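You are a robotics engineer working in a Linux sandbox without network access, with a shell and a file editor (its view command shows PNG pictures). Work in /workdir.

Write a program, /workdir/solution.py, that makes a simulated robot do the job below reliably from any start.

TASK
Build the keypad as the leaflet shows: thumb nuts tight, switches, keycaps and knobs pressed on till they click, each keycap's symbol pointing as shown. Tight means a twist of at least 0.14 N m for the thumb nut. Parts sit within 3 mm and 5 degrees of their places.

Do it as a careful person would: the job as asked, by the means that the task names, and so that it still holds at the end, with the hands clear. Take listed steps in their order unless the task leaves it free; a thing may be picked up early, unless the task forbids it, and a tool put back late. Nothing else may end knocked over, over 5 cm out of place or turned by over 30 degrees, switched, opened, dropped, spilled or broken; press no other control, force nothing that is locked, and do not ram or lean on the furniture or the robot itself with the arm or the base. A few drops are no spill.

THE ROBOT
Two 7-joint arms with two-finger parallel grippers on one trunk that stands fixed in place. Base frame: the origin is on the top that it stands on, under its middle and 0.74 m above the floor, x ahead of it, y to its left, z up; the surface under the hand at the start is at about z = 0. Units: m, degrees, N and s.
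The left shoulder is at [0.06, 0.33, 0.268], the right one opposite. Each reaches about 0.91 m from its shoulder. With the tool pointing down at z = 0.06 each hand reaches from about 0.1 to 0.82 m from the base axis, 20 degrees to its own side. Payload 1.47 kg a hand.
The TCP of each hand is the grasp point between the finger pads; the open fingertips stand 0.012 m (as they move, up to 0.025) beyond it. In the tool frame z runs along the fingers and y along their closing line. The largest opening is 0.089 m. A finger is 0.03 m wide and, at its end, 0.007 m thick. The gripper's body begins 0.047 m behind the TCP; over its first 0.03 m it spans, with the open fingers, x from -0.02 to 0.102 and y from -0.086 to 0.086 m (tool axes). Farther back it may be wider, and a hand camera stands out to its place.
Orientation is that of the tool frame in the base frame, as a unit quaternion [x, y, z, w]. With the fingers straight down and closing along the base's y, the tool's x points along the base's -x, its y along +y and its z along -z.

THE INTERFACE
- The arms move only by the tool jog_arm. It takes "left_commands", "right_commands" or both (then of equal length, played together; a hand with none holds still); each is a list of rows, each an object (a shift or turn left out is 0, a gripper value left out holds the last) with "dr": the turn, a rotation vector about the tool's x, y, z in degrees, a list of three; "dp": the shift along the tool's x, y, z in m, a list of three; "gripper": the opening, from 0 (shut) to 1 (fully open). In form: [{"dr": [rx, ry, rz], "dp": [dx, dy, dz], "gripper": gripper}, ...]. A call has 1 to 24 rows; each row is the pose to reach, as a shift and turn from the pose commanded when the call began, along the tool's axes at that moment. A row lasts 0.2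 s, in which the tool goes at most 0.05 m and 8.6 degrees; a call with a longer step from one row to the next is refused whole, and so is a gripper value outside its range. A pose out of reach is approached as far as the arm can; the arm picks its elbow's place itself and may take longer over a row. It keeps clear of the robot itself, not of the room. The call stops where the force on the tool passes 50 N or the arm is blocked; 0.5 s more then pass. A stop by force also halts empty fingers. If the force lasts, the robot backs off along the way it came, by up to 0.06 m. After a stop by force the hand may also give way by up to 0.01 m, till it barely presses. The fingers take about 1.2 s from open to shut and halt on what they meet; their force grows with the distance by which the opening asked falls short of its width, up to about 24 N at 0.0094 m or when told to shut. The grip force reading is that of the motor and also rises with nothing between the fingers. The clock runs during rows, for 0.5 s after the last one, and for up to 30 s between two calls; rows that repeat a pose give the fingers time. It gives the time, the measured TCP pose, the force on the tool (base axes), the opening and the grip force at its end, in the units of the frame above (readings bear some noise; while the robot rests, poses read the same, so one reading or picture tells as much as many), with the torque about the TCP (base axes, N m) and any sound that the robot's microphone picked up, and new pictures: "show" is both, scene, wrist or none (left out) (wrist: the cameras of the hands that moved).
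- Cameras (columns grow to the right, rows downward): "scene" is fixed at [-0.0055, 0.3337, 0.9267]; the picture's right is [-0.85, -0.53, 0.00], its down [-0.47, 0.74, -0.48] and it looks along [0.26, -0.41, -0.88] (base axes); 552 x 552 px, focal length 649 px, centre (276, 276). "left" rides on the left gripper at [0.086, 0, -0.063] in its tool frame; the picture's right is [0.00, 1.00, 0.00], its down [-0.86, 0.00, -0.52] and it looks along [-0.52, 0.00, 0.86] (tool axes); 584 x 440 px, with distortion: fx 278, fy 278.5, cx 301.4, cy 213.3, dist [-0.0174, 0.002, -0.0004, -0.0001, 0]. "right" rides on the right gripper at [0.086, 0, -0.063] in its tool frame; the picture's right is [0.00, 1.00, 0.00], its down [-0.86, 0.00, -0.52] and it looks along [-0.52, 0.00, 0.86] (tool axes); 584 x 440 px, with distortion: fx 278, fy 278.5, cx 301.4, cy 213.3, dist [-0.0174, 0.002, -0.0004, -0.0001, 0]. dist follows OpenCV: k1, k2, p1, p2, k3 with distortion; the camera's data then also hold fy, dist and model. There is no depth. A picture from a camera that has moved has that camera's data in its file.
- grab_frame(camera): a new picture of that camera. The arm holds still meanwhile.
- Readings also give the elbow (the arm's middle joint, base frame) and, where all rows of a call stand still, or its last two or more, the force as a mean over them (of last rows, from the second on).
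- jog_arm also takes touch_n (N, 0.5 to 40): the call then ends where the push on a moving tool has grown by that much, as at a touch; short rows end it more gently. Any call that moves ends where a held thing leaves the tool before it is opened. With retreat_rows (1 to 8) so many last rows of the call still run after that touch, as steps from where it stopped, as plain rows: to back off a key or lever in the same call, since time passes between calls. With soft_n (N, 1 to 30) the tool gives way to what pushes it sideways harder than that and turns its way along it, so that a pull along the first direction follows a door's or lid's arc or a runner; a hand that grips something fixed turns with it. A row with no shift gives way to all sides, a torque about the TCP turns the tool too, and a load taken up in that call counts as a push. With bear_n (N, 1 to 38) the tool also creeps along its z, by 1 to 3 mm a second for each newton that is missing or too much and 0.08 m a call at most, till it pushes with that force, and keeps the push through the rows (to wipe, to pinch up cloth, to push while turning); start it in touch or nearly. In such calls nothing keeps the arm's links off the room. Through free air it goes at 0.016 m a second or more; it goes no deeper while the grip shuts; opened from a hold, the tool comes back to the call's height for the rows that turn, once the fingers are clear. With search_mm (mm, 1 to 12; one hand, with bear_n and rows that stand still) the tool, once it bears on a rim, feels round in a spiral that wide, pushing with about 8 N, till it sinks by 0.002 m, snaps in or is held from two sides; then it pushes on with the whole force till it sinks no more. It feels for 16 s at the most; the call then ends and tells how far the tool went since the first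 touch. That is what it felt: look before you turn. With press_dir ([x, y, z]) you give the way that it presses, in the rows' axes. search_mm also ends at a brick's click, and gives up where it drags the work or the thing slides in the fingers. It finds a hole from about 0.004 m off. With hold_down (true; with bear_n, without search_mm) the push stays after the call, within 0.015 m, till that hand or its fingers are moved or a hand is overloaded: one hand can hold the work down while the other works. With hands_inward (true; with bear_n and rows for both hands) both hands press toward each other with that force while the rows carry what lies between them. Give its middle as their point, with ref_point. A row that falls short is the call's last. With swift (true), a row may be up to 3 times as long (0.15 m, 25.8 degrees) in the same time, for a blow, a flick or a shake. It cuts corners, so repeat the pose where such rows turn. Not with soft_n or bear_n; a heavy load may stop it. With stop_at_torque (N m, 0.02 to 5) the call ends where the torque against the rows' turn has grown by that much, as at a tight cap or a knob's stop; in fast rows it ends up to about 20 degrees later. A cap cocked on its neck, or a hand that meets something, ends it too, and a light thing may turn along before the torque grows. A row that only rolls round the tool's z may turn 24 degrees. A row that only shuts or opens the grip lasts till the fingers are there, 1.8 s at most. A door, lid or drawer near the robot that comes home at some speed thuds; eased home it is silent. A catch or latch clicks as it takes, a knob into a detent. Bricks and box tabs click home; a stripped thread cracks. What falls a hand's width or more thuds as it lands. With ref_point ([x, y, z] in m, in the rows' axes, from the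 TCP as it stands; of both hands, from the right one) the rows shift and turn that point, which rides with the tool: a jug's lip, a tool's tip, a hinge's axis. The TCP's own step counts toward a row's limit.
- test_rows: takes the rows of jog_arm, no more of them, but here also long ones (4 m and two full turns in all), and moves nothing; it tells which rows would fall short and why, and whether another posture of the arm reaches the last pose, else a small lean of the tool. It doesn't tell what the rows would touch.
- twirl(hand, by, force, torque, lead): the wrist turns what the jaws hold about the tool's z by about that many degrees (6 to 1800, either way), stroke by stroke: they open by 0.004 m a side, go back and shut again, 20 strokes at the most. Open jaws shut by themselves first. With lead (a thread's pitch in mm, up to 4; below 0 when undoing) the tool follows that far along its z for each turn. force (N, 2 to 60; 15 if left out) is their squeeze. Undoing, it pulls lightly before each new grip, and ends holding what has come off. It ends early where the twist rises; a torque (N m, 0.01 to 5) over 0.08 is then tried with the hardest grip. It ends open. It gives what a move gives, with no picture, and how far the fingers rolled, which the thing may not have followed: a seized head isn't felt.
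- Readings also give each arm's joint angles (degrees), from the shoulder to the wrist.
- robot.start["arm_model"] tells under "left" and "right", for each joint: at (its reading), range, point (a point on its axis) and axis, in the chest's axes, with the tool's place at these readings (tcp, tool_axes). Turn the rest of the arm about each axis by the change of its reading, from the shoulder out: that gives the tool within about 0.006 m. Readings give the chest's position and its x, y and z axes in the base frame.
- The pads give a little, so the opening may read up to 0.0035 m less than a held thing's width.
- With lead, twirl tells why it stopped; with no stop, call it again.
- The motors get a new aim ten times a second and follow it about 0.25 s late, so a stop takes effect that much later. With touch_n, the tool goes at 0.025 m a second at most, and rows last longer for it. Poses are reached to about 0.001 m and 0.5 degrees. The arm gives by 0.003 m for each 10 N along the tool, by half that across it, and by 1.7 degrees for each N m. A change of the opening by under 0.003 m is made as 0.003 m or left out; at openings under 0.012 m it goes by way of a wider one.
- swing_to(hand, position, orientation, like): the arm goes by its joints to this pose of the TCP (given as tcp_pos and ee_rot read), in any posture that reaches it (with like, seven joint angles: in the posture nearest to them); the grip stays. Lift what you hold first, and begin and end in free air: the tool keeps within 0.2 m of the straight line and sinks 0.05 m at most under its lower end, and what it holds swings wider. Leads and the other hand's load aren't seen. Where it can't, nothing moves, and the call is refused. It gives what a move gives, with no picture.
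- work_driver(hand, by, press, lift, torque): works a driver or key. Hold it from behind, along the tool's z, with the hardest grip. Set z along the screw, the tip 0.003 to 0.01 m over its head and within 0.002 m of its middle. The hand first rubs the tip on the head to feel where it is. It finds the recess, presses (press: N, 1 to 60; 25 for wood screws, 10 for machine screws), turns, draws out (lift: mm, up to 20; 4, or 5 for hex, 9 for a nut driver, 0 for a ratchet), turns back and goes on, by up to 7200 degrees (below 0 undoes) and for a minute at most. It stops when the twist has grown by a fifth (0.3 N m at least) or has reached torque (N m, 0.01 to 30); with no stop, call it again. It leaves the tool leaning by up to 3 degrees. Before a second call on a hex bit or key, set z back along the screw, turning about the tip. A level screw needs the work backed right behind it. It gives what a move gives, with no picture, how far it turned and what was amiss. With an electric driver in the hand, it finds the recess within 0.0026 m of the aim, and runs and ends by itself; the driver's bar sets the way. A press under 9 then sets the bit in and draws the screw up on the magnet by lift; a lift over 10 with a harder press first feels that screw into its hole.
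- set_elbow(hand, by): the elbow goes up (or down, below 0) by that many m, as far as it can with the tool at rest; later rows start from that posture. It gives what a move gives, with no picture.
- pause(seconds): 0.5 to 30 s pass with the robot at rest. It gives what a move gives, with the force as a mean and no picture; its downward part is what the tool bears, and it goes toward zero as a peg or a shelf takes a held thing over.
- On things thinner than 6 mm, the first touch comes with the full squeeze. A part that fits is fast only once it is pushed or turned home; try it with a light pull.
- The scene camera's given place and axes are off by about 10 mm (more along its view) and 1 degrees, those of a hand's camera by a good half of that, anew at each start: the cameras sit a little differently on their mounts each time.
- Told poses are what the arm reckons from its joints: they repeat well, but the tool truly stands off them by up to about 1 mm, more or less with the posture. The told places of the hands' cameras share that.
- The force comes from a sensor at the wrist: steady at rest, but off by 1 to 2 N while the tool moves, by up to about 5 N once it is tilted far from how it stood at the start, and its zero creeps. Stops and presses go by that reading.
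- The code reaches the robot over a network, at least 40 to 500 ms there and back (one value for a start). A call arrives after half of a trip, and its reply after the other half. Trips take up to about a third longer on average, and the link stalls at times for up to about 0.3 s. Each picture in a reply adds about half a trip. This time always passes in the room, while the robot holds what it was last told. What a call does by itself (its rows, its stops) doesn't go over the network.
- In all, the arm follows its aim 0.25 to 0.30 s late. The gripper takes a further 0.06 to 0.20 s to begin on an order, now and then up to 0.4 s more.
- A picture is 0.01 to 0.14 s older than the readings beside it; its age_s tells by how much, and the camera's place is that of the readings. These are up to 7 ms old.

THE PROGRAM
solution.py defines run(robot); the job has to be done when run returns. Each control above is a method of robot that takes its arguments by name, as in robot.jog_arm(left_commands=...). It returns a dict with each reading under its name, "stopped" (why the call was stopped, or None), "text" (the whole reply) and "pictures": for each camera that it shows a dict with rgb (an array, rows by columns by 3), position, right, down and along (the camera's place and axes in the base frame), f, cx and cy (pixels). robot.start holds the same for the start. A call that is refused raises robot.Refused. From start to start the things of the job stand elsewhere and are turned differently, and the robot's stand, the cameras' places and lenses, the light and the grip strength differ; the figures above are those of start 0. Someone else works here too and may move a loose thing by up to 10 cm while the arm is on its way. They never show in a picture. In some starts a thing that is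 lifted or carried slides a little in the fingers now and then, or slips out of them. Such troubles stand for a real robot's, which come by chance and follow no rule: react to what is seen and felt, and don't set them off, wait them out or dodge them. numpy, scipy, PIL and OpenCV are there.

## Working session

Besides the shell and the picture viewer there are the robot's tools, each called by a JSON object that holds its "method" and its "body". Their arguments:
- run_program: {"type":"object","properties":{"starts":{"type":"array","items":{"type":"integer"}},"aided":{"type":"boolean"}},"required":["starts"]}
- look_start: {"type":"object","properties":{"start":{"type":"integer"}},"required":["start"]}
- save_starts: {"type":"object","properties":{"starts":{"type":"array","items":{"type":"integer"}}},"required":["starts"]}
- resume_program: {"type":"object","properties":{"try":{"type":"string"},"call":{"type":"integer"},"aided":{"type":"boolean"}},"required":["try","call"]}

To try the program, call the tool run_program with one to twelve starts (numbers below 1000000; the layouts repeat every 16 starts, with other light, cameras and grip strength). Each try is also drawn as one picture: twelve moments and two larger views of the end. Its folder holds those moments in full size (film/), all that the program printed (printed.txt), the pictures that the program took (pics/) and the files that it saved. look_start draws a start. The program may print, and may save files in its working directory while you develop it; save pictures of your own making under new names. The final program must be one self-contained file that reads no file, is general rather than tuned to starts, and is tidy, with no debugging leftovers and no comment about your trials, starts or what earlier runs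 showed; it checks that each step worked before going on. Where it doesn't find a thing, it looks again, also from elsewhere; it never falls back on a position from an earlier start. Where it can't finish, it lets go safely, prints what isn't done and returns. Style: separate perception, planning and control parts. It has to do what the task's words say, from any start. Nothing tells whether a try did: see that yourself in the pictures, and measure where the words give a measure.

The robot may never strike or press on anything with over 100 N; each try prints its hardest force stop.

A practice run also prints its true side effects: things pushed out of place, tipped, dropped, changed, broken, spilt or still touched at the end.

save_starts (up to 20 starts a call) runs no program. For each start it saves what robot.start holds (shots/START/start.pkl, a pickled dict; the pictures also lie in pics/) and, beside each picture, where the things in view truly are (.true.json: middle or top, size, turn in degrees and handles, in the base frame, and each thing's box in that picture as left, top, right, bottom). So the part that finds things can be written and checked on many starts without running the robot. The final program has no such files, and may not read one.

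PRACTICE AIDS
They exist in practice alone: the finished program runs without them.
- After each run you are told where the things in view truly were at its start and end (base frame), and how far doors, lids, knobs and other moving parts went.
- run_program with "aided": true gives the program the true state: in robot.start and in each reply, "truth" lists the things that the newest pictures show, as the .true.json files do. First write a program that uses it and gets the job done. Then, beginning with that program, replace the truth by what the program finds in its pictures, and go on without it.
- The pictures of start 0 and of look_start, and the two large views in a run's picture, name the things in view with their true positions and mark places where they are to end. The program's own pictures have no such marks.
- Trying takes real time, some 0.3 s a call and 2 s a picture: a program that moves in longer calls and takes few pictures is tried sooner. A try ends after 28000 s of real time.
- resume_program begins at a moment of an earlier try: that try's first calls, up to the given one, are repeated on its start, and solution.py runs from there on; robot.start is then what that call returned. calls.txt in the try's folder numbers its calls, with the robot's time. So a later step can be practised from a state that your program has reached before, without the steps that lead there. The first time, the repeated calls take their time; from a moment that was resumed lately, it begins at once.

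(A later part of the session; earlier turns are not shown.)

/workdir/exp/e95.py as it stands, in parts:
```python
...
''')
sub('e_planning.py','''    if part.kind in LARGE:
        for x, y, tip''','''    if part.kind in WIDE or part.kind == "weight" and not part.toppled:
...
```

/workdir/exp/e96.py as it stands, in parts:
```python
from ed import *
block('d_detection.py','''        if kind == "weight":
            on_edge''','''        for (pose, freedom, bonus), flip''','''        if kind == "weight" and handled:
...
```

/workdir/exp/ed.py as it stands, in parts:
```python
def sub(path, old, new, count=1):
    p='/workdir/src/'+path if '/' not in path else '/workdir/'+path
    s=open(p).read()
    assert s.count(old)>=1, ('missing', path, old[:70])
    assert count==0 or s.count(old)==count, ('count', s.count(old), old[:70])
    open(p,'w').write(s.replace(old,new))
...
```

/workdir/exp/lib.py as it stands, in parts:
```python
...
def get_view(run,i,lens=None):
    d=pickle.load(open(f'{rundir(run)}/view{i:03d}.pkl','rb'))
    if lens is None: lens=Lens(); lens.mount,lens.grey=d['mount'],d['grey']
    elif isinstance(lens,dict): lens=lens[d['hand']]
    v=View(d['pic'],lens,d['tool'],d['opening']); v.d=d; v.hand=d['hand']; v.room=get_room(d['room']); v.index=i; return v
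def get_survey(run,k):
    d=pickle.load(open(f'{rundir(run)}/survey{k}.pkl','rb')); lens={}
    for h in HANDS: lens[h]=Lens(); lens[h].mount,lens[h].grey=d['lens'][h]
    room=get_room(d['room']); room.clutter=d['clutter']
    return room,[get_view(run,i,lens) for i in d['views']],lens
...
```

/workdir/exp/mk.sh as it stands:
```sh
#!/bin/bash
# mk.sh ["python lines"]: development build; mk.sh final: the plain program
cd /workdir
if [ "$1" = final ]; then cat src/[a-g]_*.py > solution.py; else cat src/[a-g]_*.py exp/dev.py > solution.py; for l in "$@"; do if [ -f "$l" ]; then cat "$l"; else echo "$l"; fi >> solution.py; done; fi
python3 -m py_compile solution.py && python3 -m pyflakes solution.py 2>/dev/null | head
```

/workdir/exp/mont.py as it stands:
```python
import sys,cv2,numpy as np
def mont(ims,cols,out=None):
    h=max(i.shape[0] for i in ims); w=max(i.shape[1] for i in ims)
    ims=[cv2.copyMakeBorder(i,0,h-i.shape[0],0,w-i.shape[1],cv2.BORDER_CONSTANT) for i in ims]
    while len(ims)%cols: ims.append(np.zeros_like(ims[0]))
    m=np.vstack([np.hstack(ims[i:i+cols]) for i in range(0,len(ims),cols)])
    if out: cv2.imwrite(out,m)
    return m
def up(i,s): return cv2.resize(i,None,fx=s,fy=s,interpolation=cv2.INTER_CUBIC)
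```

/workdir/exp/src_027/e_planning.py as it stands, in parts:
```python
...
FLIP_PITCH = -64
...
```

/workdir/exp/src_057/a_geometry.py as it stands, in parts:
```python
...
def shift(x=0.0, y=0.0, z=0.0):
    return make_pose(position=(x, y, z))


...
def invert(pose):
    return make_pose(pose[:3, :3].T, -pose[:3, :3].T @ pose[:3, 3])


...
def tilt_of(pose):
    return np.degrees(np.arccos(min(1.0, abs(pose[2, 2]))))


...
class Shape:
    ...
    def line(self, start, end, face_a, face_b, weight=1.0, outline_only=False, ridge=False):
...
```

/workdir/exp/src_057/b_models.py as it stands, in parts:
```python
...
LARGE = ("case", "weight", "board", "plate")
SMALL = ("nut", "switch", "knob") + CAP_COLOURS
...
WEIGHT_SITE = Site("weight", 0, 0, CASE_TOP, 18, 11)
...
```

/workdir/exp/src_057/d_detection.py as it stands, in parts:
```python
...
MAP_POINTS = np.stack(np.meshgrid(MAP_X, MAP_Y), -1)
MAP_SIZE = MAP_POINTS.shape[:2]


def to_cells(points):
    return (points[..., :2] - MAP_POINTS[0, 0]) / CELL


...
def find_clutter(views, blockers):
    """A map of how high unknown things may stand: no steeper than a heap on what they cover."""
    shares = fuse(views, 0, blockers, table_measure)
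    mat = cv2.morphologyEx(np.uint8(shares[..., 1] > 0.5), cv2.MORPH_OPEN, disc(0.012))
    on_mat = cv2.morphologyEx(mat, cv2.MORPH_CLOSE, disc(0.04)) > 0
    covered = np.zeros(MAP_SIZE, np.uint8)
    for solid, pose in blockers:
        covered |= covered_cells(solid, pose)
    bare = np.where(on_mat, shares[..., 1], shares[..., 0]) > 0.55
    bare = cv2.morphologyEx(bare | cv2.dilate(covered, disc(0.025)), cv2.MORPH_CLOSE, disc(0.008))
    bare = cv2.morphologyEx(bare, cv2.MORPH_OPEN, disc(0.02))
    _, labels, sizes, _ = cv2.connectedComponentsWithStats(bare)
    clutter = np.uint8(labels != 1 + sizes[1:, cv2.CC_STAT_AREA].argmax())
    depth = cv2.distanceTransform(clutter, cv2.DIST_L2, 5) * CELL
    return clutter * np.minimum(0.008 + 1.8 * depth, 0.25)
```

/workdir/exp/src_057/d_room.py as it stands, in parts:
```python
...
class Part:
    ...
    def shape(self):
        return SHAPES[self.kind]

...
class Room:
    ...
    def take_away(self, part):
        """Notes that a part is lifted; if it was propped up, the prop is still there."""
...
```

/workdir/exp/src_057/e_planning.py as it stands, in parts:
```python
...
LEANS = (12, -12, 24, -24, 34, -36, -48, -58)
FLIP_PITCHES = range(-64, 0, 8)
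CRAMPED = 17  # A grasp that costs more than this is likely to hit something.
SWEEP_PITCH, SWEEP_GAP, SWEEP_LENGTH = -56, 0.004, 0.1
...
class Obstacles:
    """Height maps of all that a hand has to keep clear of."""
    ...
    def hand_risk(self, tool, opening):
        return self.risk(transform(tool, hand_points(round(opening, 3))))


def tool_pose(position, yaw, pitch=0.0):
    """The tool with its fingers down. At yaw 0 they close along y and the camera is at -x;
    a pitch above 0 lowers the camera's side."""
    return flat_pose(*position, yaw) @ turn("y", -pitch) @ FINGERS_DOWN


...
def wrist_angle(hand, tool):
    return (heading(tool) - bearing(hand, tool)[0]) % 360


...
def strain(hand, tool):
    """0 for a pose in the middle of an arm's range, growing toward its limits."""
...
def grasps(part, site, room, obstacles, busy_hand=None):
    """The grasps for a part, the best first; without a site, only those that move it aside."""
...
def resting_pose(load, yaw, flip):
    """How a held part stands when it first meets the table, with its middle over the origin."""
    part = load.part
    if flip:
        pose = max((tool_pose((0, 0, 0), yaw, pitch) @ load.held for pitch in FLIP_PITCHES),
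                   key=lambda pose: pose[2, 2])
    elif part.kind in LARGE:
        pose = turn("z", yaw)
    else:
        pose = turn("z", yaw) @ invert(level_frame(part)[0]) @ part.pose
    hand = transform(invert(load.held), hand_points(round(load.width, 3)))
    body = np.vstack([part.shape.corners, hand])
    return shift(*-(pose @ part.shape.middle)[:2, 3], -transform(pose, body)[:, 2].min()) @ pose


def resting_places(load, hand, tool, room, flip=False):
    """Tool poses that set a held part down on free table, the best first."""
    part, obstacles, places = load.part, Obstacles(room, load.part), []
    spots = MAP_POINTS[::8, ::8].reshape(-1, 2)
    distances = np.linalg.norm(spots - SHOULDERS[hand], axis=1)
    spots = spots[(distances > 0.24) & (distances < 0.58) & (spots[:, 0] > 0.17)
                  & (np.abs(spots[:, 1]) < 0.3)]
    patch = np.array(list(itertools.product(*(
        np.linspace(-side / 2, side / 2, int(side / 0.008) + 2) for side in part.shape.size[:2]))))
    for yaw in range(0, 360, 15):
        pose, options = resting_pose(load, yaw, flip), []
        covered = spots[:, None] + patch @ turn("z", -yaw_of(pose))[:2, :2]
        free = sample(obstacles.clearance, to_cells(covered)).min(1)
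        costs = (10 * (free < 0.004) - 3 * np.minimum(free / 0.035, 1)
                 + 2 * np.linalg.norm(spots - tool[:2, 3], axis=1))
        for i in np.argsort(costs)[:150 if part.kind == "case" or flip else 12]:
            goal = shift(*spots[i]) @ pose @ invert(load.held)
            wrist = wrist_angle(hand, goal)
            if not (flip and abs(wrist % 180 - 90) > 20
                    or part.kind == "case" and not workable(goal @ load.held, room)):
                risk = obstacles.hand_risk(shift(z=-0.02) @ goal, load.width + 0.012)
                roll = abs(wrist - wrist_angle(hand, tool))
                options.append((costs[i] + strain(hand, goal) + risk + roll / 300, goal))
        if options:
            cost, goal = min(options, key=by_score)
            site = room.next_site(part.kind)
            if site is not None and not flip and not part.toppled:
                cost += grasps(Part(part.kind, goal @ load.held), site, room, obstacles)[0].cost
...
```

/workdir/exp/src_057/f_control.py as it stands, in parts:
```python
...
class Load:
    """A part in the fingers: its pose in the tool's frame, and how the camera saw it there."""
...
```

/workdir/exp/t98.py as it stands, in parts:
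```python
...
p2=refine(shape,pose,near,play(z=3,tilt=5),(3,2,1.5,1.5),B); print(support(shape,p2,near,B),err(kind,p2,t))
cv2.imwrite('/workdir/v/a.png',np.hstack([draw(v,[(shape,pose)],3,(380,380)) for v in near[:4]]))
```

```bash
cd /workdir && ls runs/056_start79/film; sed -n 1,200p exp/lib.py; cat exp/dev.py
```

```text
00_0s.png
01_36s.png
02_59s.png
03_121s.png
04_156s.png
05_248s.png
06_310s.png
07_474s.png
08_585s.png
09_817s.png
10_961s.png
11_1115s.png
import sys,pickle,glob,time; sys.path.insert(0,'/workdir/exp')
for f in sorted(glob.glob('/workdir/src/[a-z]_*.py')): exec(compile(open(f).read(),f,'exec'))
from mont import *
np.set_printoptions(suppress=True,linewidth=200,precision=2)
def draw(v,items,scale=3,box=None,col=None):
    im=cv2.resize((255*(v.rgb[:,:,::-1]/255.)**0.7).astype(np.uint8),None,fx=scale,fy=scale,interpolation=cv2.INTER_CUBIC); U=[]
    for shape,pose in items:
        o=Outline(v,shape,pose); off,cl=o.measure(1.5)
        if len(off): U.append(o.pixels)
        for u,a,c in zip(o.pixels,off,cl): cv2.circle(im,tuple(np.round((u+0.5)*scale-0.5).astype(int)),1 if scale>2 else 0,(0,255,0) if abs(a)<0.9 and c>0.4 else (0,0,255),-1)
    if box:
        c=((U[0].min(0)+U[0].max(0))/2*scale) if U else np.array(im.shape[1::-1])/2; im=cv2.getRectSubPix(im,box,tuple(map(float,c)))
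    return im
def load_views(run):
    L=pickle.load(open(f'/workdir/runs/{run}/log.pkl','rb')); lens={h:Lens() for h in HANDS}; V=[]
    for d in L:
        if d['hand'] in HANDS:
            v=View(d['pic'],lens[d['hand']],make_pose(d['R'],d['p']),d['w']); v.hand=d['hand']; v.name=d['name']; V.append(v)
    return L,V,lens
KIND={'keypad case':'case','switch plate':'plate','circuit board':'board','brass weight':'weight','key switch':'switch','thumb nut':'nut','dial knob':'knob'}
def truths(L):
    T={}
    for d in L:
        for t in d['truth'] or []:
            k=KIND.get(t['name'],t['name'].split()[0] if 'keycap' in t['name'] else None)
            if k: T[k,tuple(t['centre'])]=dict(t,kind=k)
    return list(T.values())
SURVEYS=['004_start0']+['006_start%d'%s for s in (1,2,3,5,6,9,11,13,14,15)]
def survey(run):
    P=pickle.load(open('/workdir/exp/prep.pkl','rb'))[run]; L,V,lens=load_views(run)
    for h in HANDS: lens[h].mount=P['mount'][h]; lens[h].grey=P['grey'][h]
    return V,P['T'],P['large']
def rundir(run):
    import os
    return f'/workdir/runs/{run}' if os.path.isdir(f'/workdir/runs/{run}') else sorted(glob.glob(f'/workdir/runs/{run}*'))[-1]
def get_room(d):
    room=Room(); P=lambda p: None if p is None else Part(*p)
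    room.case,room.loose=P(d['case']),[P(p) for p in d['loose']]; room.failed_grasps,room.mirages=d['failed'],d['mirages']
    for i in d['fitted']: room.take_in(SITES[i])
    room.on_site=P(d['on_site']); room.handled=d.get('handled',set(LARGE)); return room
def get_view(run,i,lens=None):
    d=pickle.load(open(f'{rundir(run)}/view{i:03d}.pkl','rb'))
    if lens is None: lens=Lens(); lens.mount,lens.grey=d['mount'],d['grey']
    elif isinstance(lens,dict): lens=lens[d['hand']]
    v=View(d['pic'],lens,d['tool'],d['opening']); v.d=d; v.hand=d['hand']; v.room=get_room(d['room']); v.index=i; return v
def get_survey(run,k):
    d=pickle.load(open(f'{rundir(run)}/survey{k}.pkl','rb')); lens={}
    for h in HANDS: lens[h]=Lens(); lens[h].mount,lens[h].grey=d['lens'][h]
    room=get_room(d['room']); room.clutter=d['clutter']
    return room,[get_view(run,i,lens) for i in d['views']],lens
def pp(p): return np.r_[p[:3,3]*1e3,rotation_vector(p@turn('z',-yaw_of(p)))[:2],yaw_of(p)]

# ---------------------------------------------------------------- development only
import re, resource, pickle, os, time, traceback
np.set_printoptions(suppress=True, linewidth=220, precision=2)
KIND={'keypad case':'case','switch plate':'plate','circuit board':'board','brass weight':'weight','key switch':'switch','thumb nut':'nut','dial knob':'knob'}
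def kind_of(t): return KIND.get(t['name'],t['name'].split()[0])
class Spy:
    def __init__(s, robot):
        s.r=robot; s.start=robot.start; s.Refused=robot.Refused; s.n=0; s.truth=robot.start.get('truth'); s.t=0
    def __getattr__(s, name):
        f=getattr(s.r,name)
        def call(**kw):
            s.n+=1
            try: r=f(**kw)
            except s.Refused as e: log('REFUSED',name,str(e)[:200]); raise
            if r.get('truth'): s.truth=r['truth']
            s.t=r.get('t',s.t)
            if name=='test_rows':
                if 'every row is in reach' not in r['text']: log('  short',re.sub(r'hand would fall short: row [\d, ]+ \(| \(1 is at the shoulder\)','',re.sub(r'\s+',' ',r['text']))[:80])
            elif name!='grab_frame':
                ex=[l.replace("the force on the tool changed by as much as was asked; the commanded pose now lies on the row's line, as far along as the tool got",'touch').replace('; the commanded pose is now the measured one','') for l in r['text'].split('\n') if not l.startswith(('left_','right_','chest','t:','left joints','right joints','stops so far'))]
                h=kw.get('hand') or ('left' if 'left_commands' in kw else 'right')
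                if ex or PRESSING or 'bear_n' in kw or 'touch_n' in kw or name!='jog_arm':
                    a=JOB.arms[h]; s_=''
                    if a.load and JOB.room.case is not None:
                        P=make_pose(Rotation.from_quat(r[h+'_ee_rot']).as_matrix(),r[h+'_tcp_pos']); s_='part %s'%pp(invert(JOB.room.case.pose)@P@a.load.held)
                    log('  ',name[:5],h[0],{k:v for k,v in kw.items() if 'commands' not in k and k not in('hand','lead','like','position','orientation')},'z %.1f'%(r[h+'_tcp_pos'][2]*1e3),'F',r[h+'_wrist_force'],'w %.1f'%(1e3*r[h+'_grip_width']),s_,[x[:200] for x in ex])
            return r
        return call
SPY=JOB=None; LOG=open('log.txt','w'); NV=[0]
def log(*a): print(f'[{SPY.n} {SPY.t:.0f}s v{NV[0]-1}]',*a,file=LOG,flush=True)
def pp(p): return np.r_[p[:3,3]*1e3,rotation_vector(p@turn('z',-yaw_of(p)))[:2],yaw_of(p)]
def near_truth(part):
    T=[t for t in SPY.truth or [] if kind_of(t)==part.kind]
    if not T: return ''
    t=min(T,key=lambda t:np.linalg.norm(t['centre']-part.middle[:3,3])); return 'true d%s yaw %s tilt %s'%((t['centre']-part.middle[:3,3])*1e3,t['yaw'],t['tilt'])
def room_state(r):
    P=lambda p: None if p is None else (p.kind,p.pose,p.doubtful)
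    return dict(case=P(r.case),fitted=[SITES.index(s) for s in r.fitted],loose=[P(p) for p in r.loose],on_site=P(r.on_site),handled=set(r.handled),failed=list(r.failed_grasps),mirages=list(r.mirages))
def hook(cls,name,after=None,before=None):
    f=getattr(cls,name) if not isinstance(cls,dict) else cls[name]
    def g(*a,**k):
        c=before(*a,**k) if before else None
        r=f(*a,**k)
        if after: after(r,c,*a,**k)
        return r
    if isinstance(cls,dict): cls[name]=g
    else: setattr(cls,name,g)
def _look(v,c,a):
    v.index=NV[0]; NV[0]+=1; L=a.load
    pickle.dump(dict(pic=v.picture,hand=a.hand,tool=v.tool,opening=v.opening,mount=a.lens.mount,grey=a.lens.grey,truth=SPY.truth,n=SPY.n,room=room_state(JOB.room),load=L and (L.part.kind,L.held,L.seen),joints=a.reading('joint angles')),open(f'view{v.index:03d}.pkl','wb'))
hook(Arm,'look',_look)
def _follow(r,c,a,path,*x,**k):
    if not r and path and not a.reply['stopped']: log('  NOT ARRIVED',a.hand,pp(invert(path[-1])@a.pose),'J',a.reading('joint angles'),'rows',len(path))
hook(Arm,'follow',_follow)
def _closer(r,c,p,views,bl): log('  closer',p.kind,r,'sup %.2f'%support(p.shape,p.pose,views,bl),'d',pp(invert(c)@p.pose),'z %.1f'%(p.pose[2,3]*1e3),'col %.2f'%colour_share(p,views,bl),near_truth(p),
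    *(['sym',np.array([w[0] for w in read_symbol(p.kind,p.pose,views[-1:],bl)[:2]])] if p.kind in CAP_COLOURS else []))
hook(Part,'look_closer',_closer,lambda p,*a:p.pose)
def _round(r,c,p,views,bl): log('  ROUND',p.kind,r,'views',[v.index for v in views],'sup %.2f'%support(p.shape,p.pose,views,bl),'col %.2f'%colour_share(p,views,bl),'from',c[:3,3]*1e3,'to',p.middle[:3,3]*1e3,'tilt %.0f'%np.degrees(np.arccos(np.clip(p.pose[2,2],-1,1))),near_truth(p))
hook(Part,'look_round',_round,lambda p,*a:p.middle)
def _track(r,c,room,views,guess=None,blockers=()): log('  track',r,'sup %.2f'%support(room.keypad,room.case.pose,views,blockers),'d',pp(invert(c)@room.case.pose)[[0,1,2,5]],'z %.1f'%(room.case.pose[2,3]*1e3))
hook(Room,'track_keypad',_track,lambda r,*a,**k:r.case.pose)
def _inspect(r,c,room,site,views): log('  inspect',site.kind,*(['none'] if r is None else [pp(invert(room.case.pose@site.seat)@r.pose),'sup %.2f'%support(r.shape,r.pose,views),'col %.2f'%colour_share(r,views),near_truth(r)]))
hook(Room,'inspect',_inspect)
def _inhand(r,c,part,held,view,resting): log('  inhand',part.kind,'rest' if resting else 'air','sup %.2f'%r[0],'d(tool)',(r[1][:3,3]-held[:3,3])*1e3,rotation_vector(r[1]@invert(held)),near_truth(Part(part.kind,view.tool@r[1])))
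hook(globals(),'see_in_hand',_inhand)
def _survey(r,c,job,site=None):
    room=job.room; log('SURVEY',job.surveys,'cpu %.0f'%(time.process_time()-c),'views',len(job.views),'mem',resource.getrusage(0).ru_maxrss>>10,'case',room.case and pp(room.case.pose)[[0,1,2,5]],'missing',{k:room.missing(k) for k in COUNTS if room.missing(k)},'odd',[(p.kind,pp(p.pose)) for p in room.loose if tilt_of(p.pose)>3 or p.toppled or p.pose[2,3]>0.004])
    pickle.dump(dict(room=room_state(room),clutter=room.clutter,views=job.views,lens={h:(a.lens.mount,a.lens.grey) for h,a in job.arms.items()}),open(f'survey{job.surveys}.pkl','wb'))
hook(Job,'survey',_survey,lambda *a:time.process_time())
hook(Job,'find_strays',None,lambda job,views:setattr(job,'views',[v.index for v in views]))
PRESSING=[]; hook(Arm,'press',lambda r,c,a,f:(PRESSING.clear(),log('  PRESSED',f,r)),lambda *a:PRESSING.append(1))
def _choose(r,c,job,parts,site): p,g=r; log('CHOOSE',p.kind,pp(p.pose)[[0,1,2,5]],g.hand,g.purpose,'cost %.1f'%g.cost,'head %.0f wrist %.0f tilt %.0f'%(heading(g.tool),wrist_angle(g.hand,g.tool),tilt_of(g.tool)),'open %.0f'%(g.opening*1e3),'spin %.0f'%g.spin,'span %.3f'%stretch(g.hand,g.tool))
hook(Job,'choose',_choose)
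hook(Job,'set_down',lambda r,c,job,arm,flip=False: log('SET DOWN',c.kind,pp(c.pose),'flip' if flip else ''),lambda job,arm,flip=False: arm.load.part)
hook(Job,'feel_top',lambda r,c,*a: log('  top %.1f'%r))
def _step(job,step,site=None):
    k=len(STEPS); STEPS.append(0); log('STEP',k,step.__name__,site and (site.kind,site.x,site.y),'call',SPY.n)
    pickle.dump(dict(n=SPY.n,room=room_state(job.room),clutter=job.room.clutter,surveys=job.surveys,stale=job.stale,busy=job.busy_hand,arms={h:(a.aim,a.aim_samples,a.lens.mount,a.lens.grey) for h,a in job.arms.items()}),open(f'step{k:02d}.pkl','wb'))
STEPS=[]; hook(Job,'persist',None,_step)
_si=Setback.__init__
def _sinit(s,*a): _si(s,*a); log('SETBACK',*a)
Setback.__init__=_sinit
def load_room(room,d):
    P=lambda p: None if p is None else Part(*p)
    room.case,room.loose=P(d['case']),[P(p) for p in d['loose']]; room.failed_grasps,room.mirages=d['failed'],d['mirages']
    for i in d['fitted']: room.take_in(SITES[i])
    room.on_site=P(d['on_site']); room.handled=d.get('handled',{'weight'})
ATTEMPTS=4; RESUME=None; LAST=99; EXPERIMENT=None
_ji=Job.__init__
def _jinit(job,robot):
    global JOB; _ji(job,robot); JOB=job
    first=0
    if RESUME:
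        first=RESUME[1]; d=pickle.load(open(f'/workdir/runs/{RESUME[0]}/step{first:02d}.pkl','rb')); SPY.n=d['n']; STEPS.extend([0]*first)
        load_room(job.room,d['room']); job.room.clutter=d['clutter']; job.surveys,job.stale,job.busy_hand=d['surveys'],d['stale'],d['busy']
        for h,a in job.arms.items(): a.aim,a.aim_samples,a.lens.mount,a.lens.grey=d['arms'][h]
    steps=list(job.steps())[first:LAST+1]; job.steps=lambda: steps
    if EXPERIMENT: EXPERIMENT(job)
Job.__init__=_jinit
_run=run
def run(robot):
    global SPY; SPY=Spy(robot); t0=time.time()
    try: _run(SPY)
    except Exception: log(traceback.format_exc()); print(traceback.format_exc()[-900:])
    log('END real %.0f cpu %.0f'%(time.time()-t0,time.process_time()))
```

View /workdir/runs/056_start79/film.png

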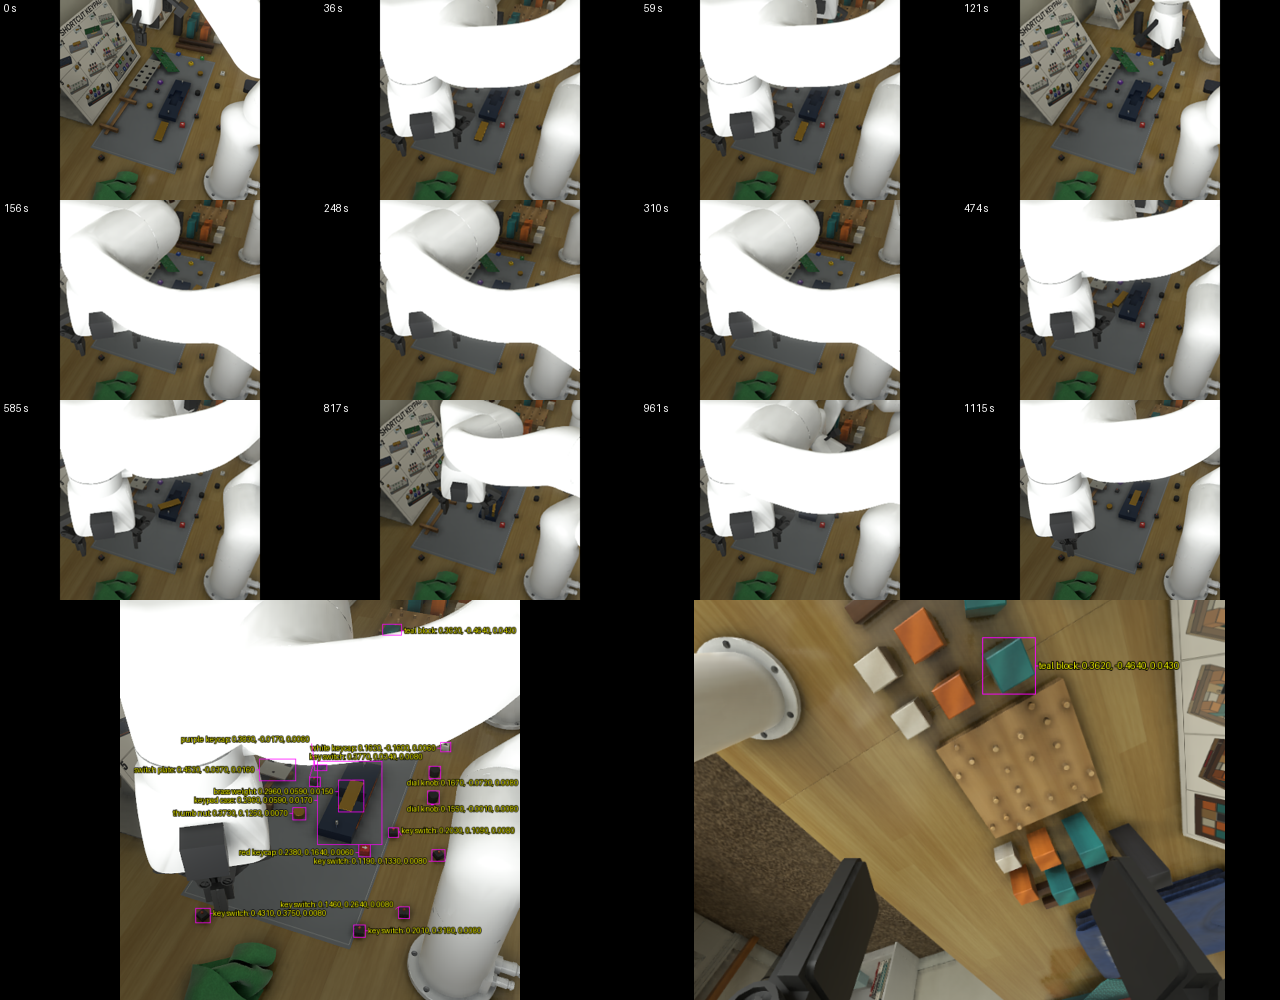

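```bash
cd /workdir && cut -c1-260 runs/056_start79/log.txt | grep -v "closer\|inhand" | head -70; cat runs/056_start79/printed.txt | head
```

```text
[505 0s v-1] STEP 1 lay_in ('weight', 0, 0) call 505
[556 870s v15] SURVEY 7 cpu 29 views 16 mem 404 case [295.1   59.31   0.19 -89.97] missing {} odd [('board', array([ 417.12, -163.16,    8.71,   12.24,  -12.67,  -46.53])), ('plate', array([452.31, -36.67,  14.51,  -0.  ,  -0.  , -92.17])), ('weight', array([2
[557 870s v15] CHOOSE weight [279.73 112.11  33.79 101.44] right flip cost 0.4 head -169 wrist 129 tilt 10 open 89 spin 0 span 0.455
[562 907s v16]    jog_a r {'touch_n': 5} z 59.4 F [0.2, 0.0, 0.1] w 88.3  []
[564 910s v17]    jog_a r {'touch_n': 4} z 39.5 F [0.3, 0.3, 0.4] w 88.3  []
[570 922s v18]    jog_a r {} z 73.3 F [0.5, -0.1, -1.7] w 80.0 part [267.21 256.06  58.45  13.22 -21.   -59.23] ['the right wrist leant on something, up to 13 N', 'stopped in row 7 (right hand): the arm was blocked (forearm on something outside)']
[570 922s v18] SETBACK the arm was stopped on its way
[574 926s v18] REFUSED swing_to it found no way there; nothing moved
[575 928s v18]    set_e r {'by': 0.3} z 220.5 F [0.1, 0.4, -1.3] w 80.0 part [231.9   59.14 211.44  66.09 -51.33 -38.11] ['right hand out of reach, approached as far as the arm can: row 1']
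[576 928s v18]   short right row 11: joint 1 at its end; short by 0.022 m and 7.0 degrees; no clear pos
[577 928s v18]   short right row 11: joint 1 at its end; short by 0.025 m and 8.0 degrees; no clear pos
[578 928s v18]   short right row 11: joint 1 at its end; short by 0.021 m and 7.0 degrees; no clear pos
[579 928s v18]   short right row 16: joint 1 at its end; short by 0.005 m and 2.0 degrees; no clear pos
[583 940s v18]    jog_a r {'touch_n': 2} z 62.7 F [0.0, 0.5, -1.1] w 80.0 part [333.19 233.3   49.83   0.14   0.17 134.8 ] ['stopped in row 8 (right hand): touch']
[585 941s v18]   short right row 15: the arm would meet the robot's body; short by 0.032 m and 2.0 degr
[586 941s v18]   short right row 15: the arm would meet the robot's body; short by 0.032 m and 2.0 degr
[589 950s v18]    jog_a r {} z 99.2 F [0.1, 0.2, -1.2] w 80.0 part [-80.57 -98.59  84.76 -15.88   0.96 176.43] ["right hand out of reach, approached as far as the arm can: row 3 (row 3: the arm would meet the robot's body; short by 0.005 m and 2.0 degrees)"]
[589 950s v18]   NOT ARRIVED right [ 21.37  42.09  17.75  -3.24 -15.94   1.48] J [-72.9, -30.6, 171.6, 116.8, -64.8, 75.3, 146.0] rows 30
[592 961s v18]    jog_a r {} z 87.3 F [0.3, 0.3, -1.6] w 80.0 part [140.55 -77.86  74.26   1.74   0.22 -29.77] ['the right forearm leant on something, up to 57 N', 'hardest press of base, trunk or arm so far: 57 N', 'stopped in row 19 (right hand): the arm was
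[592 961s v18] SETBACK the arm was stopped on its way
[593 962s v18]    jog_a r {} z 92.4 F [0.2, 0.3, -1.5] w 80.0 part [163.89 -37.33  79.38   1.48   0.2  -29.68] ['the right forearm leant on something, up to 9 N', 'hardest press of base, trunk or arm so far: 57 N']
[595 966s v18]    jog_a r {} z 219.6 F [0.2, 0.5, -1.1] w 80.0 part [153.    -0.53 210.6   73.73 -40.22 -29.  ] ['hardest press of base, trunk or arm so far: 57 N']
[596 966s v18] REFUSED swing_to it found no way there; nothing moved
[597 968s v18]    set_e r {'by': 0.3} z 219.2 F [0.1, 0.5, -1.2] w 80.0 part [152.65  -0.97 210.18  73.45 -40.56 -29.23] ['right hand out of reach, approached as far as the arm can: row 1', 'hardest press of base, trunk or arm so far: 57 N']
[599 972s v18]    jog_a r {} z 79.9 F [0.2, -0.3, -1.5] w 80.0 part [141.67 -78.88  67.06  -0.26  -0.07 -30.14] ['hardest press of base, trunk or arm so far: 57 N']
[600 974s v18]    jog_a r {'touch_n': 2} z 46.1 F [0.2, 0.0, -1.2] w 80.0 part [141.91 -79.06  33.24  -0.13  -0.2  -30.06] ['hardest press of base, trunk or arm so far: 57 N']
[601 976s v18]    jog_a r {} z 46.2 F [0.0, 0.0, 0.8] w 88.7  ['hardest press of base, trunk or arm so far: 57 N']
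[602 977s v18]    jog_a r {} z 100.9 F [0.2, 0.1, 0.1] w 88.7  ['hardest press of base, trunk or arm so far: 57 N']
[602 977s v18] SET DOWN weight [ 216.12  -82.64   33.43   -0.2     0.13 -120.03] 
[604 980s v18]    jog_a r {} z 220.7 F [0.0, 0.3, 0.5] w 88.7  ['hardest press of base, trunk or arm so far: 57 N']
[605 985s v18]    swing r {} z 219.9 F [0.3, 0.2, 0.2] w 88.7  ['hardest press of base, trunk or arm so far: 57 N']
[607 988s v18]    jog_a r {} z 220.3 F [0.3, 0.0, 0.3] w 88.7  ['hardest press of base, trunk or arm so far: 57 N']
[610 991s v19]    jog_a r {} z 220.5 F [0.3, 0.3, 0.1] w 88.7  ['hardest press of base, trunk or arm so far: 57 N']
[613 994s v20]    jog_a r {} z 220.2 F [-0.1, 0.1, 0.0] w 88.7  ['hardest press of base, trunk or arm so far: 57 N']
[616 998s v21]    jog_a r {} z 219.6 F [0.1, 0.1, 0.3] w 88.7  ['hardest press of base, trunk or arm so far: 57 N']
[619 1002s v22]    jog_a r {} z 239.9 F [0.1, 0.1, 0.0] w 88.7  ['hardest press of base, trunk or arm so far: 57 N']
[622 1004s v23]    jog_a r {} z 240.2 F [0.2, -0.4, 0.2] w 88.7  ['hardest press of base, trunk or arm so far: 57 N']
[625 1007s v24]    jog_a r {} z 219.9 F [0.2, -0.1, 0.3] w 88.7  ['hardest press of base, trunk or arm so far: 57 N']
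[628 1010s v25]    jog_a r {} z 219.3 F [-0.2, 0.1, 0.1] w 88.7  ['hardest press of base, trunk or arm so far: 57 N']
[631 1016s v26]    jog_a r {} z 300.1 F [-0.1, 0.1, 0.4] w 88.7  ['hardest press of base, trunk or arm so far: 57 N']
[633 1018s v26]    jog_a l {} z 219.3 F [-0.6, -0.9, -0.5] w 88.7  ['hardest press of base, trunk or arm so far: 57 N']
[636 1021s v27]    jog_a l {} z 219.9 F [-0.1, -0.8, -0.2] w 88.7  ['hardest press of base, trunk or arm so far: 57 N']
[639 1024s v28]    jog_a l {} z 219.8 F [-0.1, -1.0, -0.4] w 88.7  ['hardest press of base, trunk or arm so far: 57 N']
[642 1028s v29]    jog_a l {} z 219.8 F [-0.2, -0.9, -0.3] w 88.7  ['hardest press of base, trunk or arm so far: 57 N']
[645 1032s v30]    jog_a l {} z 239.7 F [-0.5, -0.9, -0.4] w 88.7  ['hardest press of base, trunk or arm so far: 57 N']
[648 1034s v31]    jog_a l {} z 239.4 F [-0.4, -0.6, -0.3] w 88.7  ['hardest press of base, trunk or arm so far: 57 N']
[651 1037s v32]    jog_a l {} z 219.5 F [-0.2, -1.1, -0.2] w 88.7  ['hardest press of base, trunk or arm so far: 57 N']
[654 1041s v33]    jog_a l {} z 219.8 F [-0.5, -0.8, -0.2] w 88.7  ['hardest press of base, trunk or arm so far: 57 N']
[655 1041s v34]   inspect weight none
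[655 1041s v34] SURVEY 8 cpu 25 views 16 mem 404 case [295.42  59.42  -0.03 -90.07] missing {} odd [('plate', array([453.17, -36.99,  13.16,  -0.  ,  -0.  , -92.22]))]
[656 1067s v34]    jog_a l {} z 219.8 F [-0.6, -0.9, -0.2] w 40.1  ['hardest press of base, trunk or arm so far: 57 N']
[657 1067s v34] CHOOSE weight [ 212.34  -76.27    0.23 -103.24] left fit cost 0.0 head 77 wrist 146 tilt 0 open 40 spin 0 span 0.358
[659 1073s v34]    jog_a l {} z 94.6 F [-0.5, -0.8, -0.1] w 40.1  ['hardest press of base, trunk or arm so far: 57 N']
[660 1074s v34]    jog_a l {} z 84.0 F [-0.2, -0.9, 0.0] w 40.1  ['hardest press of base, trunk or arm so far: 57 N']
[662 1076s v35]    jog_a l {} z 84.1 F [-0.2, -0.8, -0.1] w 40.1  ['hardest press of base, trunk or arm so far: 57 N']
[663 1079s v35]    jog_a l {'touch_n': 5} z 48.8 F [-0.3, -1.0, -0.1] w 40.1  ['hardest press of base, trunk or arm so far: 57 N']
[665 1081s v36]    jog_a l {'touch_n': 4} z 28.8 F [-0.4, -0.8, 0.0] w 40.1  ['hardest press of base, trunk or arm so far: 57 N']
[666 1083s v36]    jog_a l {} z 29.0 F [-0.5, -0.8, 0.2] w 26.0  ['hardest press of base, trunk or arm so far: 57 N']
[668 1084s v37]    jog_a l {} z 83.7 F [-0.2, -0.9, -2.1] w 26.0 part [135.18 -82.72  54.72   0.09   0.07 -13.  ] ['hardest press of base, trunk or arm so far: 57 N']
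[670 1086s v37]    jog_a l {} z 80.0 F [-0.1, -1.0, -1.7] w 26.0 part [-0.13 -0.34 51.02 -0.24  0.08  0.07] ['hardest press of base, trunk or arm so far: 57 N']
[671 1087s v37]    jog_a l {} z 57.3 F [-0.1, -1.0, -1.5] w 26.0 part [ 0.47  0.02 28.32  0.08  0.08  0.07] ['hardest press of base, trunk or arm so far: 57 N']
[672 1087s v38]   track True sup 0.88 d [-0.08  1.21  0.88  0.12] z 0.8
[673 1093s v38]    jog_a l {'touch_n': 7} z 51.8 F [-2.2, 2.0, 0.0] w 26.0 part [ 0.79  0.38 22.2  -5.1   4.96 -0.19] ['hardest press of base, trunk or arm so far: 57 N']
[674 1097s v38]    jog_a l {'touch_n': 7} z 48.9 F [-0.5, 0.1, -1.3] w 26.0 part [ 1.12  1.08 19.07 -0.16  2.11  0.11] ['hardest press of base, trunk or arm so far: 57 N']
[675 1098s v38]    jog_a l {} z 48.9 F [-0.2, -1.0, -0.4] w 32.5  ['hardest press of base, trunk or arm so far: 57 N']
[676 1101s v38]    jog_a l {'touch_n': 4} z 46.8 F [-0.3, -1.2, 0.1] w 32.5  ['hardest press of base, trunk or arm so far: 57 N']
[677 1103s v38]    jog_a l {} z 46.9 F [-0.4, -0.9, 0.0] w 44.5  ['hardest press of base, trunk or arm so far: 57 N']
[678 1104s v38]    jog_a l {} z 101.7 F [0.1, -0.7, 0.1] w 44.5  ['hardest press of base, trunk or arm so far: 57 N']
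[680 1105s v38]    jog_a l {} z 63.7 F [-0.6, -1.0, -0.5] w 44.5  ['hardest press of base, trunk or arm so far: 57 N']
[681 1107s v38]    jog_a l {} z 63.8 F [-0.3, -1.0, -0.3] w 0.0  ['hardest press of base, trunk or arm so far: 57 N']
Trying again, as the arm was stopped on its way.
Trying again, as the arm was stopped on its way.
The keypad is built.
```

```bash
cd /workdir && grep -h "SET DOWN.*flip" runs/0[3-5]*/log.txt | wc -l; grep -l "leant" runs/0[3-5]*/log.txt; cat exp/x_flip.py; cat exp/x_fall.py
```

```text
15
runs/056_start79/log.txt
def flip_all(job):
    def step(_):
        room=job.room
        for n in range(8):
            try:
                todo=[p for p in room.loose if p.toppled or tilt_of(p.pose)>3]
                if not todo: break
                part,grasp=job.choose(todo[:1],room.next_site(todo[0].kind))
                if job.take(part,grasp): job.set_down(job.arms[grasp.hand],grasp.purpose=='flip')
            except Setback: job.free_hands(); job.survey()
    def first(_):
        for p in job.room.loose: p.doubtful=True
        job.room.fitted.append(PLATE_SITE); f=job.room.read
        def read(views,site):
            job.room.fitted.clear(); f(views,site); job.room.fitted.append(PLATE_SITE)
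        job.room.read=read
        job.survey()
    job.steps=lambda:[('survey',first,None),('flip',step,None)]
EXPERIMENT=flip_all
import sys
_ji2=Job.__init__
def _jinit2(job,robot):
    global RESUME
    RESUME=({416:'028_start4'}.get(int(round(robot.start['t'],-0))) or min(('028_start4','028_start7','028_start8'),key=lambda r:sum(np.linalg.norm(pickle.load(open(f'/workdir/runs/{r}/step01.pkl','rb'))['arms'][h][0][:3,3]-robot.start[h+'_tcp_pos']) for h in HANDS)+abs(float(re.search(r'(\d+)s v\d+\] STEP 1',open(f'/workdir/runs/{r}/log.txt').read()).group(1))-robot.start['t'])*1e-4),1)
    _ji2(job,robot); log('RESUMED',RESUME,robot.start['t'])
Job.__init__=_jinit2
def _fall(job):
    room=job.room; seed=int(abs(SPY.start['left_tcp_pos'][0])*1e4); rng=np.random.default_rng(seed+int(time.time())%100000)
    site=FALL_SITE(seed)
    def drop(site):
        if room.on_site is not None:
            job.lay_in(site); log('WAS ON SITE'); room.fitted.pop(); room.keypad=case_shape(); F,room.fitted=room.fitted,[]
            for s in F: room.take_in(s)
            room.loose.append(Part(site.kind,room.case.pose@site.seat))
        arm,spin=job.fetch(site); log('RECOVERED',site.kind)
        for _ in range(20):
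            if rng.random()<0.55: x,y,z,yaw=rng.uniform(-10,10),rng.choice((-1,1))*rng.uniform(20,52),site.rim+15,rng.uniform(-4,4)
            else: x,y,z,yaw=rng.uniform(-110,110),rng.uniform(-80,80),rng.uniform(54,85),rng.uniform(-35,35)
            if site is WEIGHT_SITE: x,y,z,yaw=rng.uniform(-90,90),rng.uniform(-45,45),rng.uniform(40,70),rng.uniform(-60,60)
            t=room.case.pose@flat_pose(x*MM,y*MM,z*MM,yaw+spin)@invert(arm.load.held)
            if Obstacles(room).risk(transform(t,arm.outline))<3 and arm.fly([t],Obstacles(room)) is not None: break
        arm.release(0.02); arm.rise(0.03); arm.look()
        log('DROPPED',site.kind,np.array([x,y,z,yaw]).round(),[(transform(invert(room.case.pose),t['centre'])*1e3,t['yaw'],t.get('tilt')) for t in SPY.truth if kind_of(t)==site.kind])
        job.stale=True
    steps=list(job.steps())[:1+SITES.index(site)]
    job.steps=lambda:steps+[('drop',drop,site)]*FALLS+[('last',job.lay_in,site)]
FALLS=5; FALL_SITE=lambda seed:PLATE_SITE
EXPERIMENT=_fall
```

```bash
cd /workdir/exp && cat > t_flip.py <<'EOF'
from lib import *
room,views,lens=get_survey('056_start79',7)
v=get_view('056_start79',18); kind,held,seen=v.d['load'] if v.d['load'] else (None,None,None)
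w=[p for p in room.loose if p.kind=='weight'][0]
g=grasps(w,WEIGHT_SITE,room,Obstacles(room,w),'right')[0]
print(g.hand,g.purpose,g.cost)
load=Load(w,g.width,invert(g.tool)@w.pose,None); room.take_away(w)
t=time.time(); P=resting_places(load,g.hand,shift(z=0.055)@g.tool,room,True); print(time.time()-t)
ob=Obstacles(room)
im=cv2.cvtColor(np.uint8(255-np.clip(np.maximum(ob.maps[...,0]*3,ob.maps[...,3])*900,0,255)),cv2.COLOR_GRAY2BGR)
for i,p in enumerate(P[:8]):
    b=p@shift(z=-0.3)
    print(i,p[:3,3]*1e3,b[:3,3]*1e3,'wrist %.0f tilt %.0f strain %.1f risk %.1f'%(wrist_angle(g.hand,p),tilt_of(p),strain(g.hand,p),ob.hand_risk(shift(z=-0.02)@p,0.089)))
    cv2.line(im,tuple(map(int,to_cells(p[:3,3]))),tuple(map(int,to_cells(b[:3,3]))),(0,0,255) if i==0 else (255,0,0),2)
    cv2.putText(im,str(i),tuple(map(int,to_cells(p[:3,3]))),0,0.6,(0,160,0),2)
cv2.imwrite('/workdir/v/a.png',cv2.rotate(im,cv2.ROTATE_90_COUNTERCLOCKWISE)[:,::-1])
EOF
python3 t_flip.py
```

```text
right flip 0.375223175543839
0.3976743221282959
0 [ 565.61 -216.79   20.33] [ 700.43 -450.3   151.85] wrist 287 tilt 64 strain 1.0 risk 0.0
1 [176.78 170.    20.33] [-92.86 170.   151.85] wrist 103 tilt 64 strain 3.5 risk 7.2
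2 [ 564.83 -205.11   20.33] [ 634.62 -465.56  151.85] wrist 271 tilt 64 strain 0.7 risk 4.8
3 [213.21  63.61  20.33] [-20.3  198.43 151.85] wrist 81 tilt 64 strain 0.4 risk 7.3
4 [ 575.17 -282.89   20.33] [505.38 -22.44 151.85] wrist 100 tilt 64 strain 0.5 risk 10.1
5 [ 576.   -205.22   20.33] [ 576.   -474.86  151.85] wrist 256 tilt 64 strain 0.4 risk 8.4
6 [212.89  26.83  20.33] [-47.56  96.62 151.85] wrist 98 tilt 64 strain 0.0 risk 17.7
7 [ 492.   -294.78   20.33] [492.   -25.14 151.85] wrist 85 tilt 64 strain 0.4 risk 17.5
```

View /workdir/v/a.png

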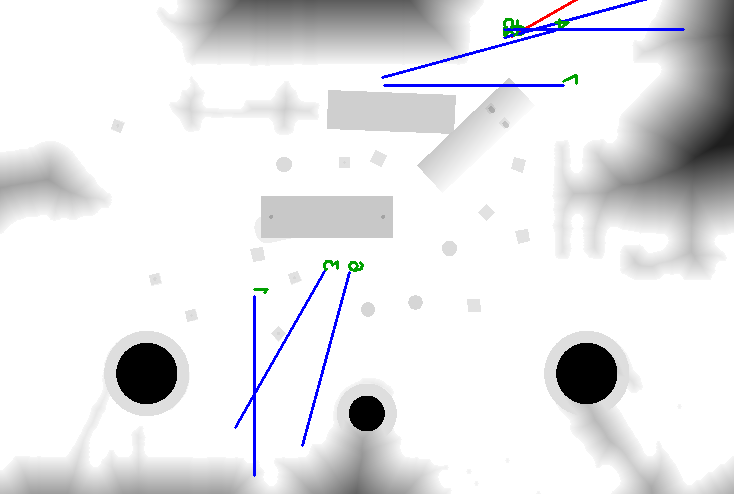

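```bash
cd /workdir/exp && cat ed.py && cat > p1.py <<'EOF'
from ed import *
sub('d_detection','''    """A map of how high unknown things may stand: no steeper than a heap on what they cover."""
''','''    """A map of how high unknown things may stand: no steeper than a heap on what they cover.

    The map's border stands for all that lies beyond it, unseen.
    """
''')
sub('d_detection','''    return clutter * np.minimum(0.008 + 1.8 * depth, 0.25)''','''    heights = clutter * np.minimum(0.008 + 1.8 * depth, TALLEST_CLUTTER)
    return np.pad(heights[1:-1, 1:-1], 1, constant_values=TALLEST_CLUTTER)''')
sub('d_detection','''MAP_SIZE = MAP_POINTS.shape[:2]
''','''MAP_SIZE = MAP_POINTS.shape[:2]
TALLEST_CLUTTER = 0.25
''')
EOF
grep -n "def sub" -A12 ed.py
```

```text
def sub(path, old, new, count=1):
    p='/workdir/src/'+path if '/' not in path else '/workdir/'+path
    s=open(p).read()
    assert s.count(old)>=1, ('missing', path, old[:70])
    assert count==0 or s.count(old)==count, ('count', s.count(old), old[:70])
    open(p,'w').write(s.replace(old,new))
def block(path, start, end, new):
    p='/workdir/src/'+path if '/' not in path else '/workdir/'+path
    s=open(p).read(); assert s.count(start)==1,('start',s.count(start),start); i=s.index(start); j=s.index(end,i+len(start)) if end else len(s)
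    open(p,'w').write(s[:i]+new+s[j:])
1:def sub(path, old, new, count=1):
2-    p='/workdir/src/'+path if '/' not in path else '/workdir/'+path
3-    s=open(p).read()
4-    assert s.count(old)>=1, ('missing', path, old[:70])
5-    assert count==0 or s.count(old)==count, ('count', s.count(old), old[:70])
6-    open(p,'w').write(s.replace(old,new))
7-def block(path, start, end, new):
8-    p='/workdir/src/'+path if '/' not in path else '/workdir/'+path
9-    s=open(p).read(); assert s.count(start)==1,('start',s.count(start),start); i=s.index(start); j=s.index(end,i+len(start)) if end else len(s)
10-    open(p,'w').write(s[:i]+new+s[j:])
```

```bash
cd /workdir/exp && sed -i "s/sub('d_detection'/sub('d_detection.py'/" p1.py && cat >> p1.py <<'EOF'
sub('e_planning.py','''    """How a held part stands when it first meets the table, with its middle over the origin."""
    part = load.part
    if flip:
        pose = max((tool_pose((0, 0, 0), yaw, pitch) @ load.held for pitch in FLIP_PITCHES),
                   key=lambda pose: pose[2, 2])
    elif part.kind in LARGE:
''','''    """How a held part stands when it first meets the table, with its middle over the origin.

    To flip it, the hand leans till the part is sure to fall onto its foot.
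    """
    part = load.part
    if flip:
        pitches = range(FLIP_PITCH if part.kind in SMALL else WEIGHT_FLIP_PITCH, 0, 8)
        pose = max((tool_pose((0, 0, 0), yaw, pitch) @ load.held for pitch in pitches),
                   key=lambda pose: pose[2, 2])
    elif part.kind in LARGE and not part.toppled:
''')
sub('e_planning.py','FLIP_PITCHES = range(-64, 0, 8)\n','FLIP_PITCH, WEIGHT_FLIP_PITCH = -64, -32\n')
sub('e_planning.py','''    spots = spots[(distances > 0.24) & (distances < 0.58) & (spots[:, 0] > 0.17)
                  & (np.abs(spots[:, 1]) < 0.3)]''','''    spots = spots[(distances > 0.24) & (distances < 0.58) & (spots[:, 0] > 0.17)
                  & (spots[:, 0] < 0.52) & (np.abs(spots[:, 1]) < 0.3)]''')
sub('e_planning.py','''            if not (flip and abs(wrist % 180 - 90) > 20
''','''            if not (flip and part.kind in SMALL and abs(wrist % 180 - 90) > 20
''')
EOF
python3 p1.py && sed -i 's/^w=\[p for/room.map_clutter(views)\nw=[p for/' t_flip.py && python3 t_flip.py; grep -n "def sample" -A14 ../src/c_views.py
```

```text
right flip 0.375223175543839
1.2274589538574219
0 [213.18  14.    22.83] [372.16  14.   277.24] wrist 294 tilt 32 strain 0.0 risk 0.0
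1 [ 517.99 -275.99   22.83] [ 405.58 -163.58  277.24] wrist 128 tilt 32 strain 0.0 risk 0.0
2 [ 505.41 -288.44   22.83] [ 425.92 -150.76  277.24] wrist 115 tilt 32 strain 0.0 risk 0.0
3 [ 518.44 -287.41   22.83] [ 380.76 -207.92  277.24] wrist 145 tilt 32 strain 0.0 risk 0.0
4 [ 492.73 -300.72   22.83] [ 451.58 -147.16  277.24] wrist 101 tilt 32 strain 0.0 risk 0.0
5 [218.72  25.27  22.83] [ 65.16  66.42 277.24] wrist 99 tilt 32 strain 0.0 risk 0.0
6 [ 492.   -300.82   22.83] [ 492.   -141.84  277.24] wrist 86 tilt 32 strain 0.0 risk 0.0
7 [230.82  38.    22.83] [ 71.84  38.   277.24] wrist 115 tilt 32 strain 0.0 risk 0.0
7:def sample(image, pixels, interpolation=cv2.INTER_LINEAR):
8-    """The image's values at pixels of any array shape."""
9-    flat = pixels.reshape(-1, 2)
10-    padded = np.zeros((len(flat) // 1024 + 1, 1024, 2), np.float32)
11-    padded.reshape(-1, 2)[:len(flat)] = flat
12-    values = cv2.remap(image, padded, None, interpolation).reshape(padded.size // 2, -1)
13-    return values[:len(flat)].reshape(pixels.shape[:-1] + image.shape[2:])
14-
15-
16-def gradients(image, blur):
17-    smooth = cv2.GaussianBlur(image, (0, 0), blur)
18-    return cv2.Scharr(smooth, -1, 1, 0, scale=1 / 32), cv2.Scharr(smooth, -1, 0, 1, scale=1 / 32)
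19-
20-
21-def direction_field(gx, gy, floor):
```

View /workdir/v/a.png

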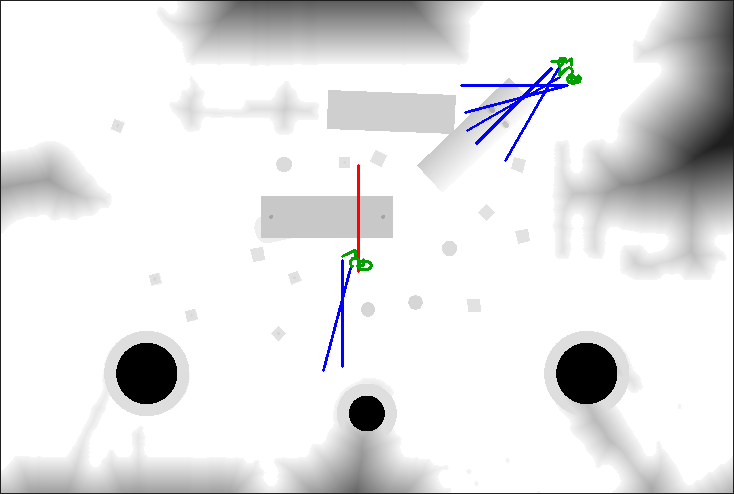

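```bash
cd /workdir && exp/mk.sh "RESUME=('tmp55',1)" LAST=1 && echo built
```

```text
built
```

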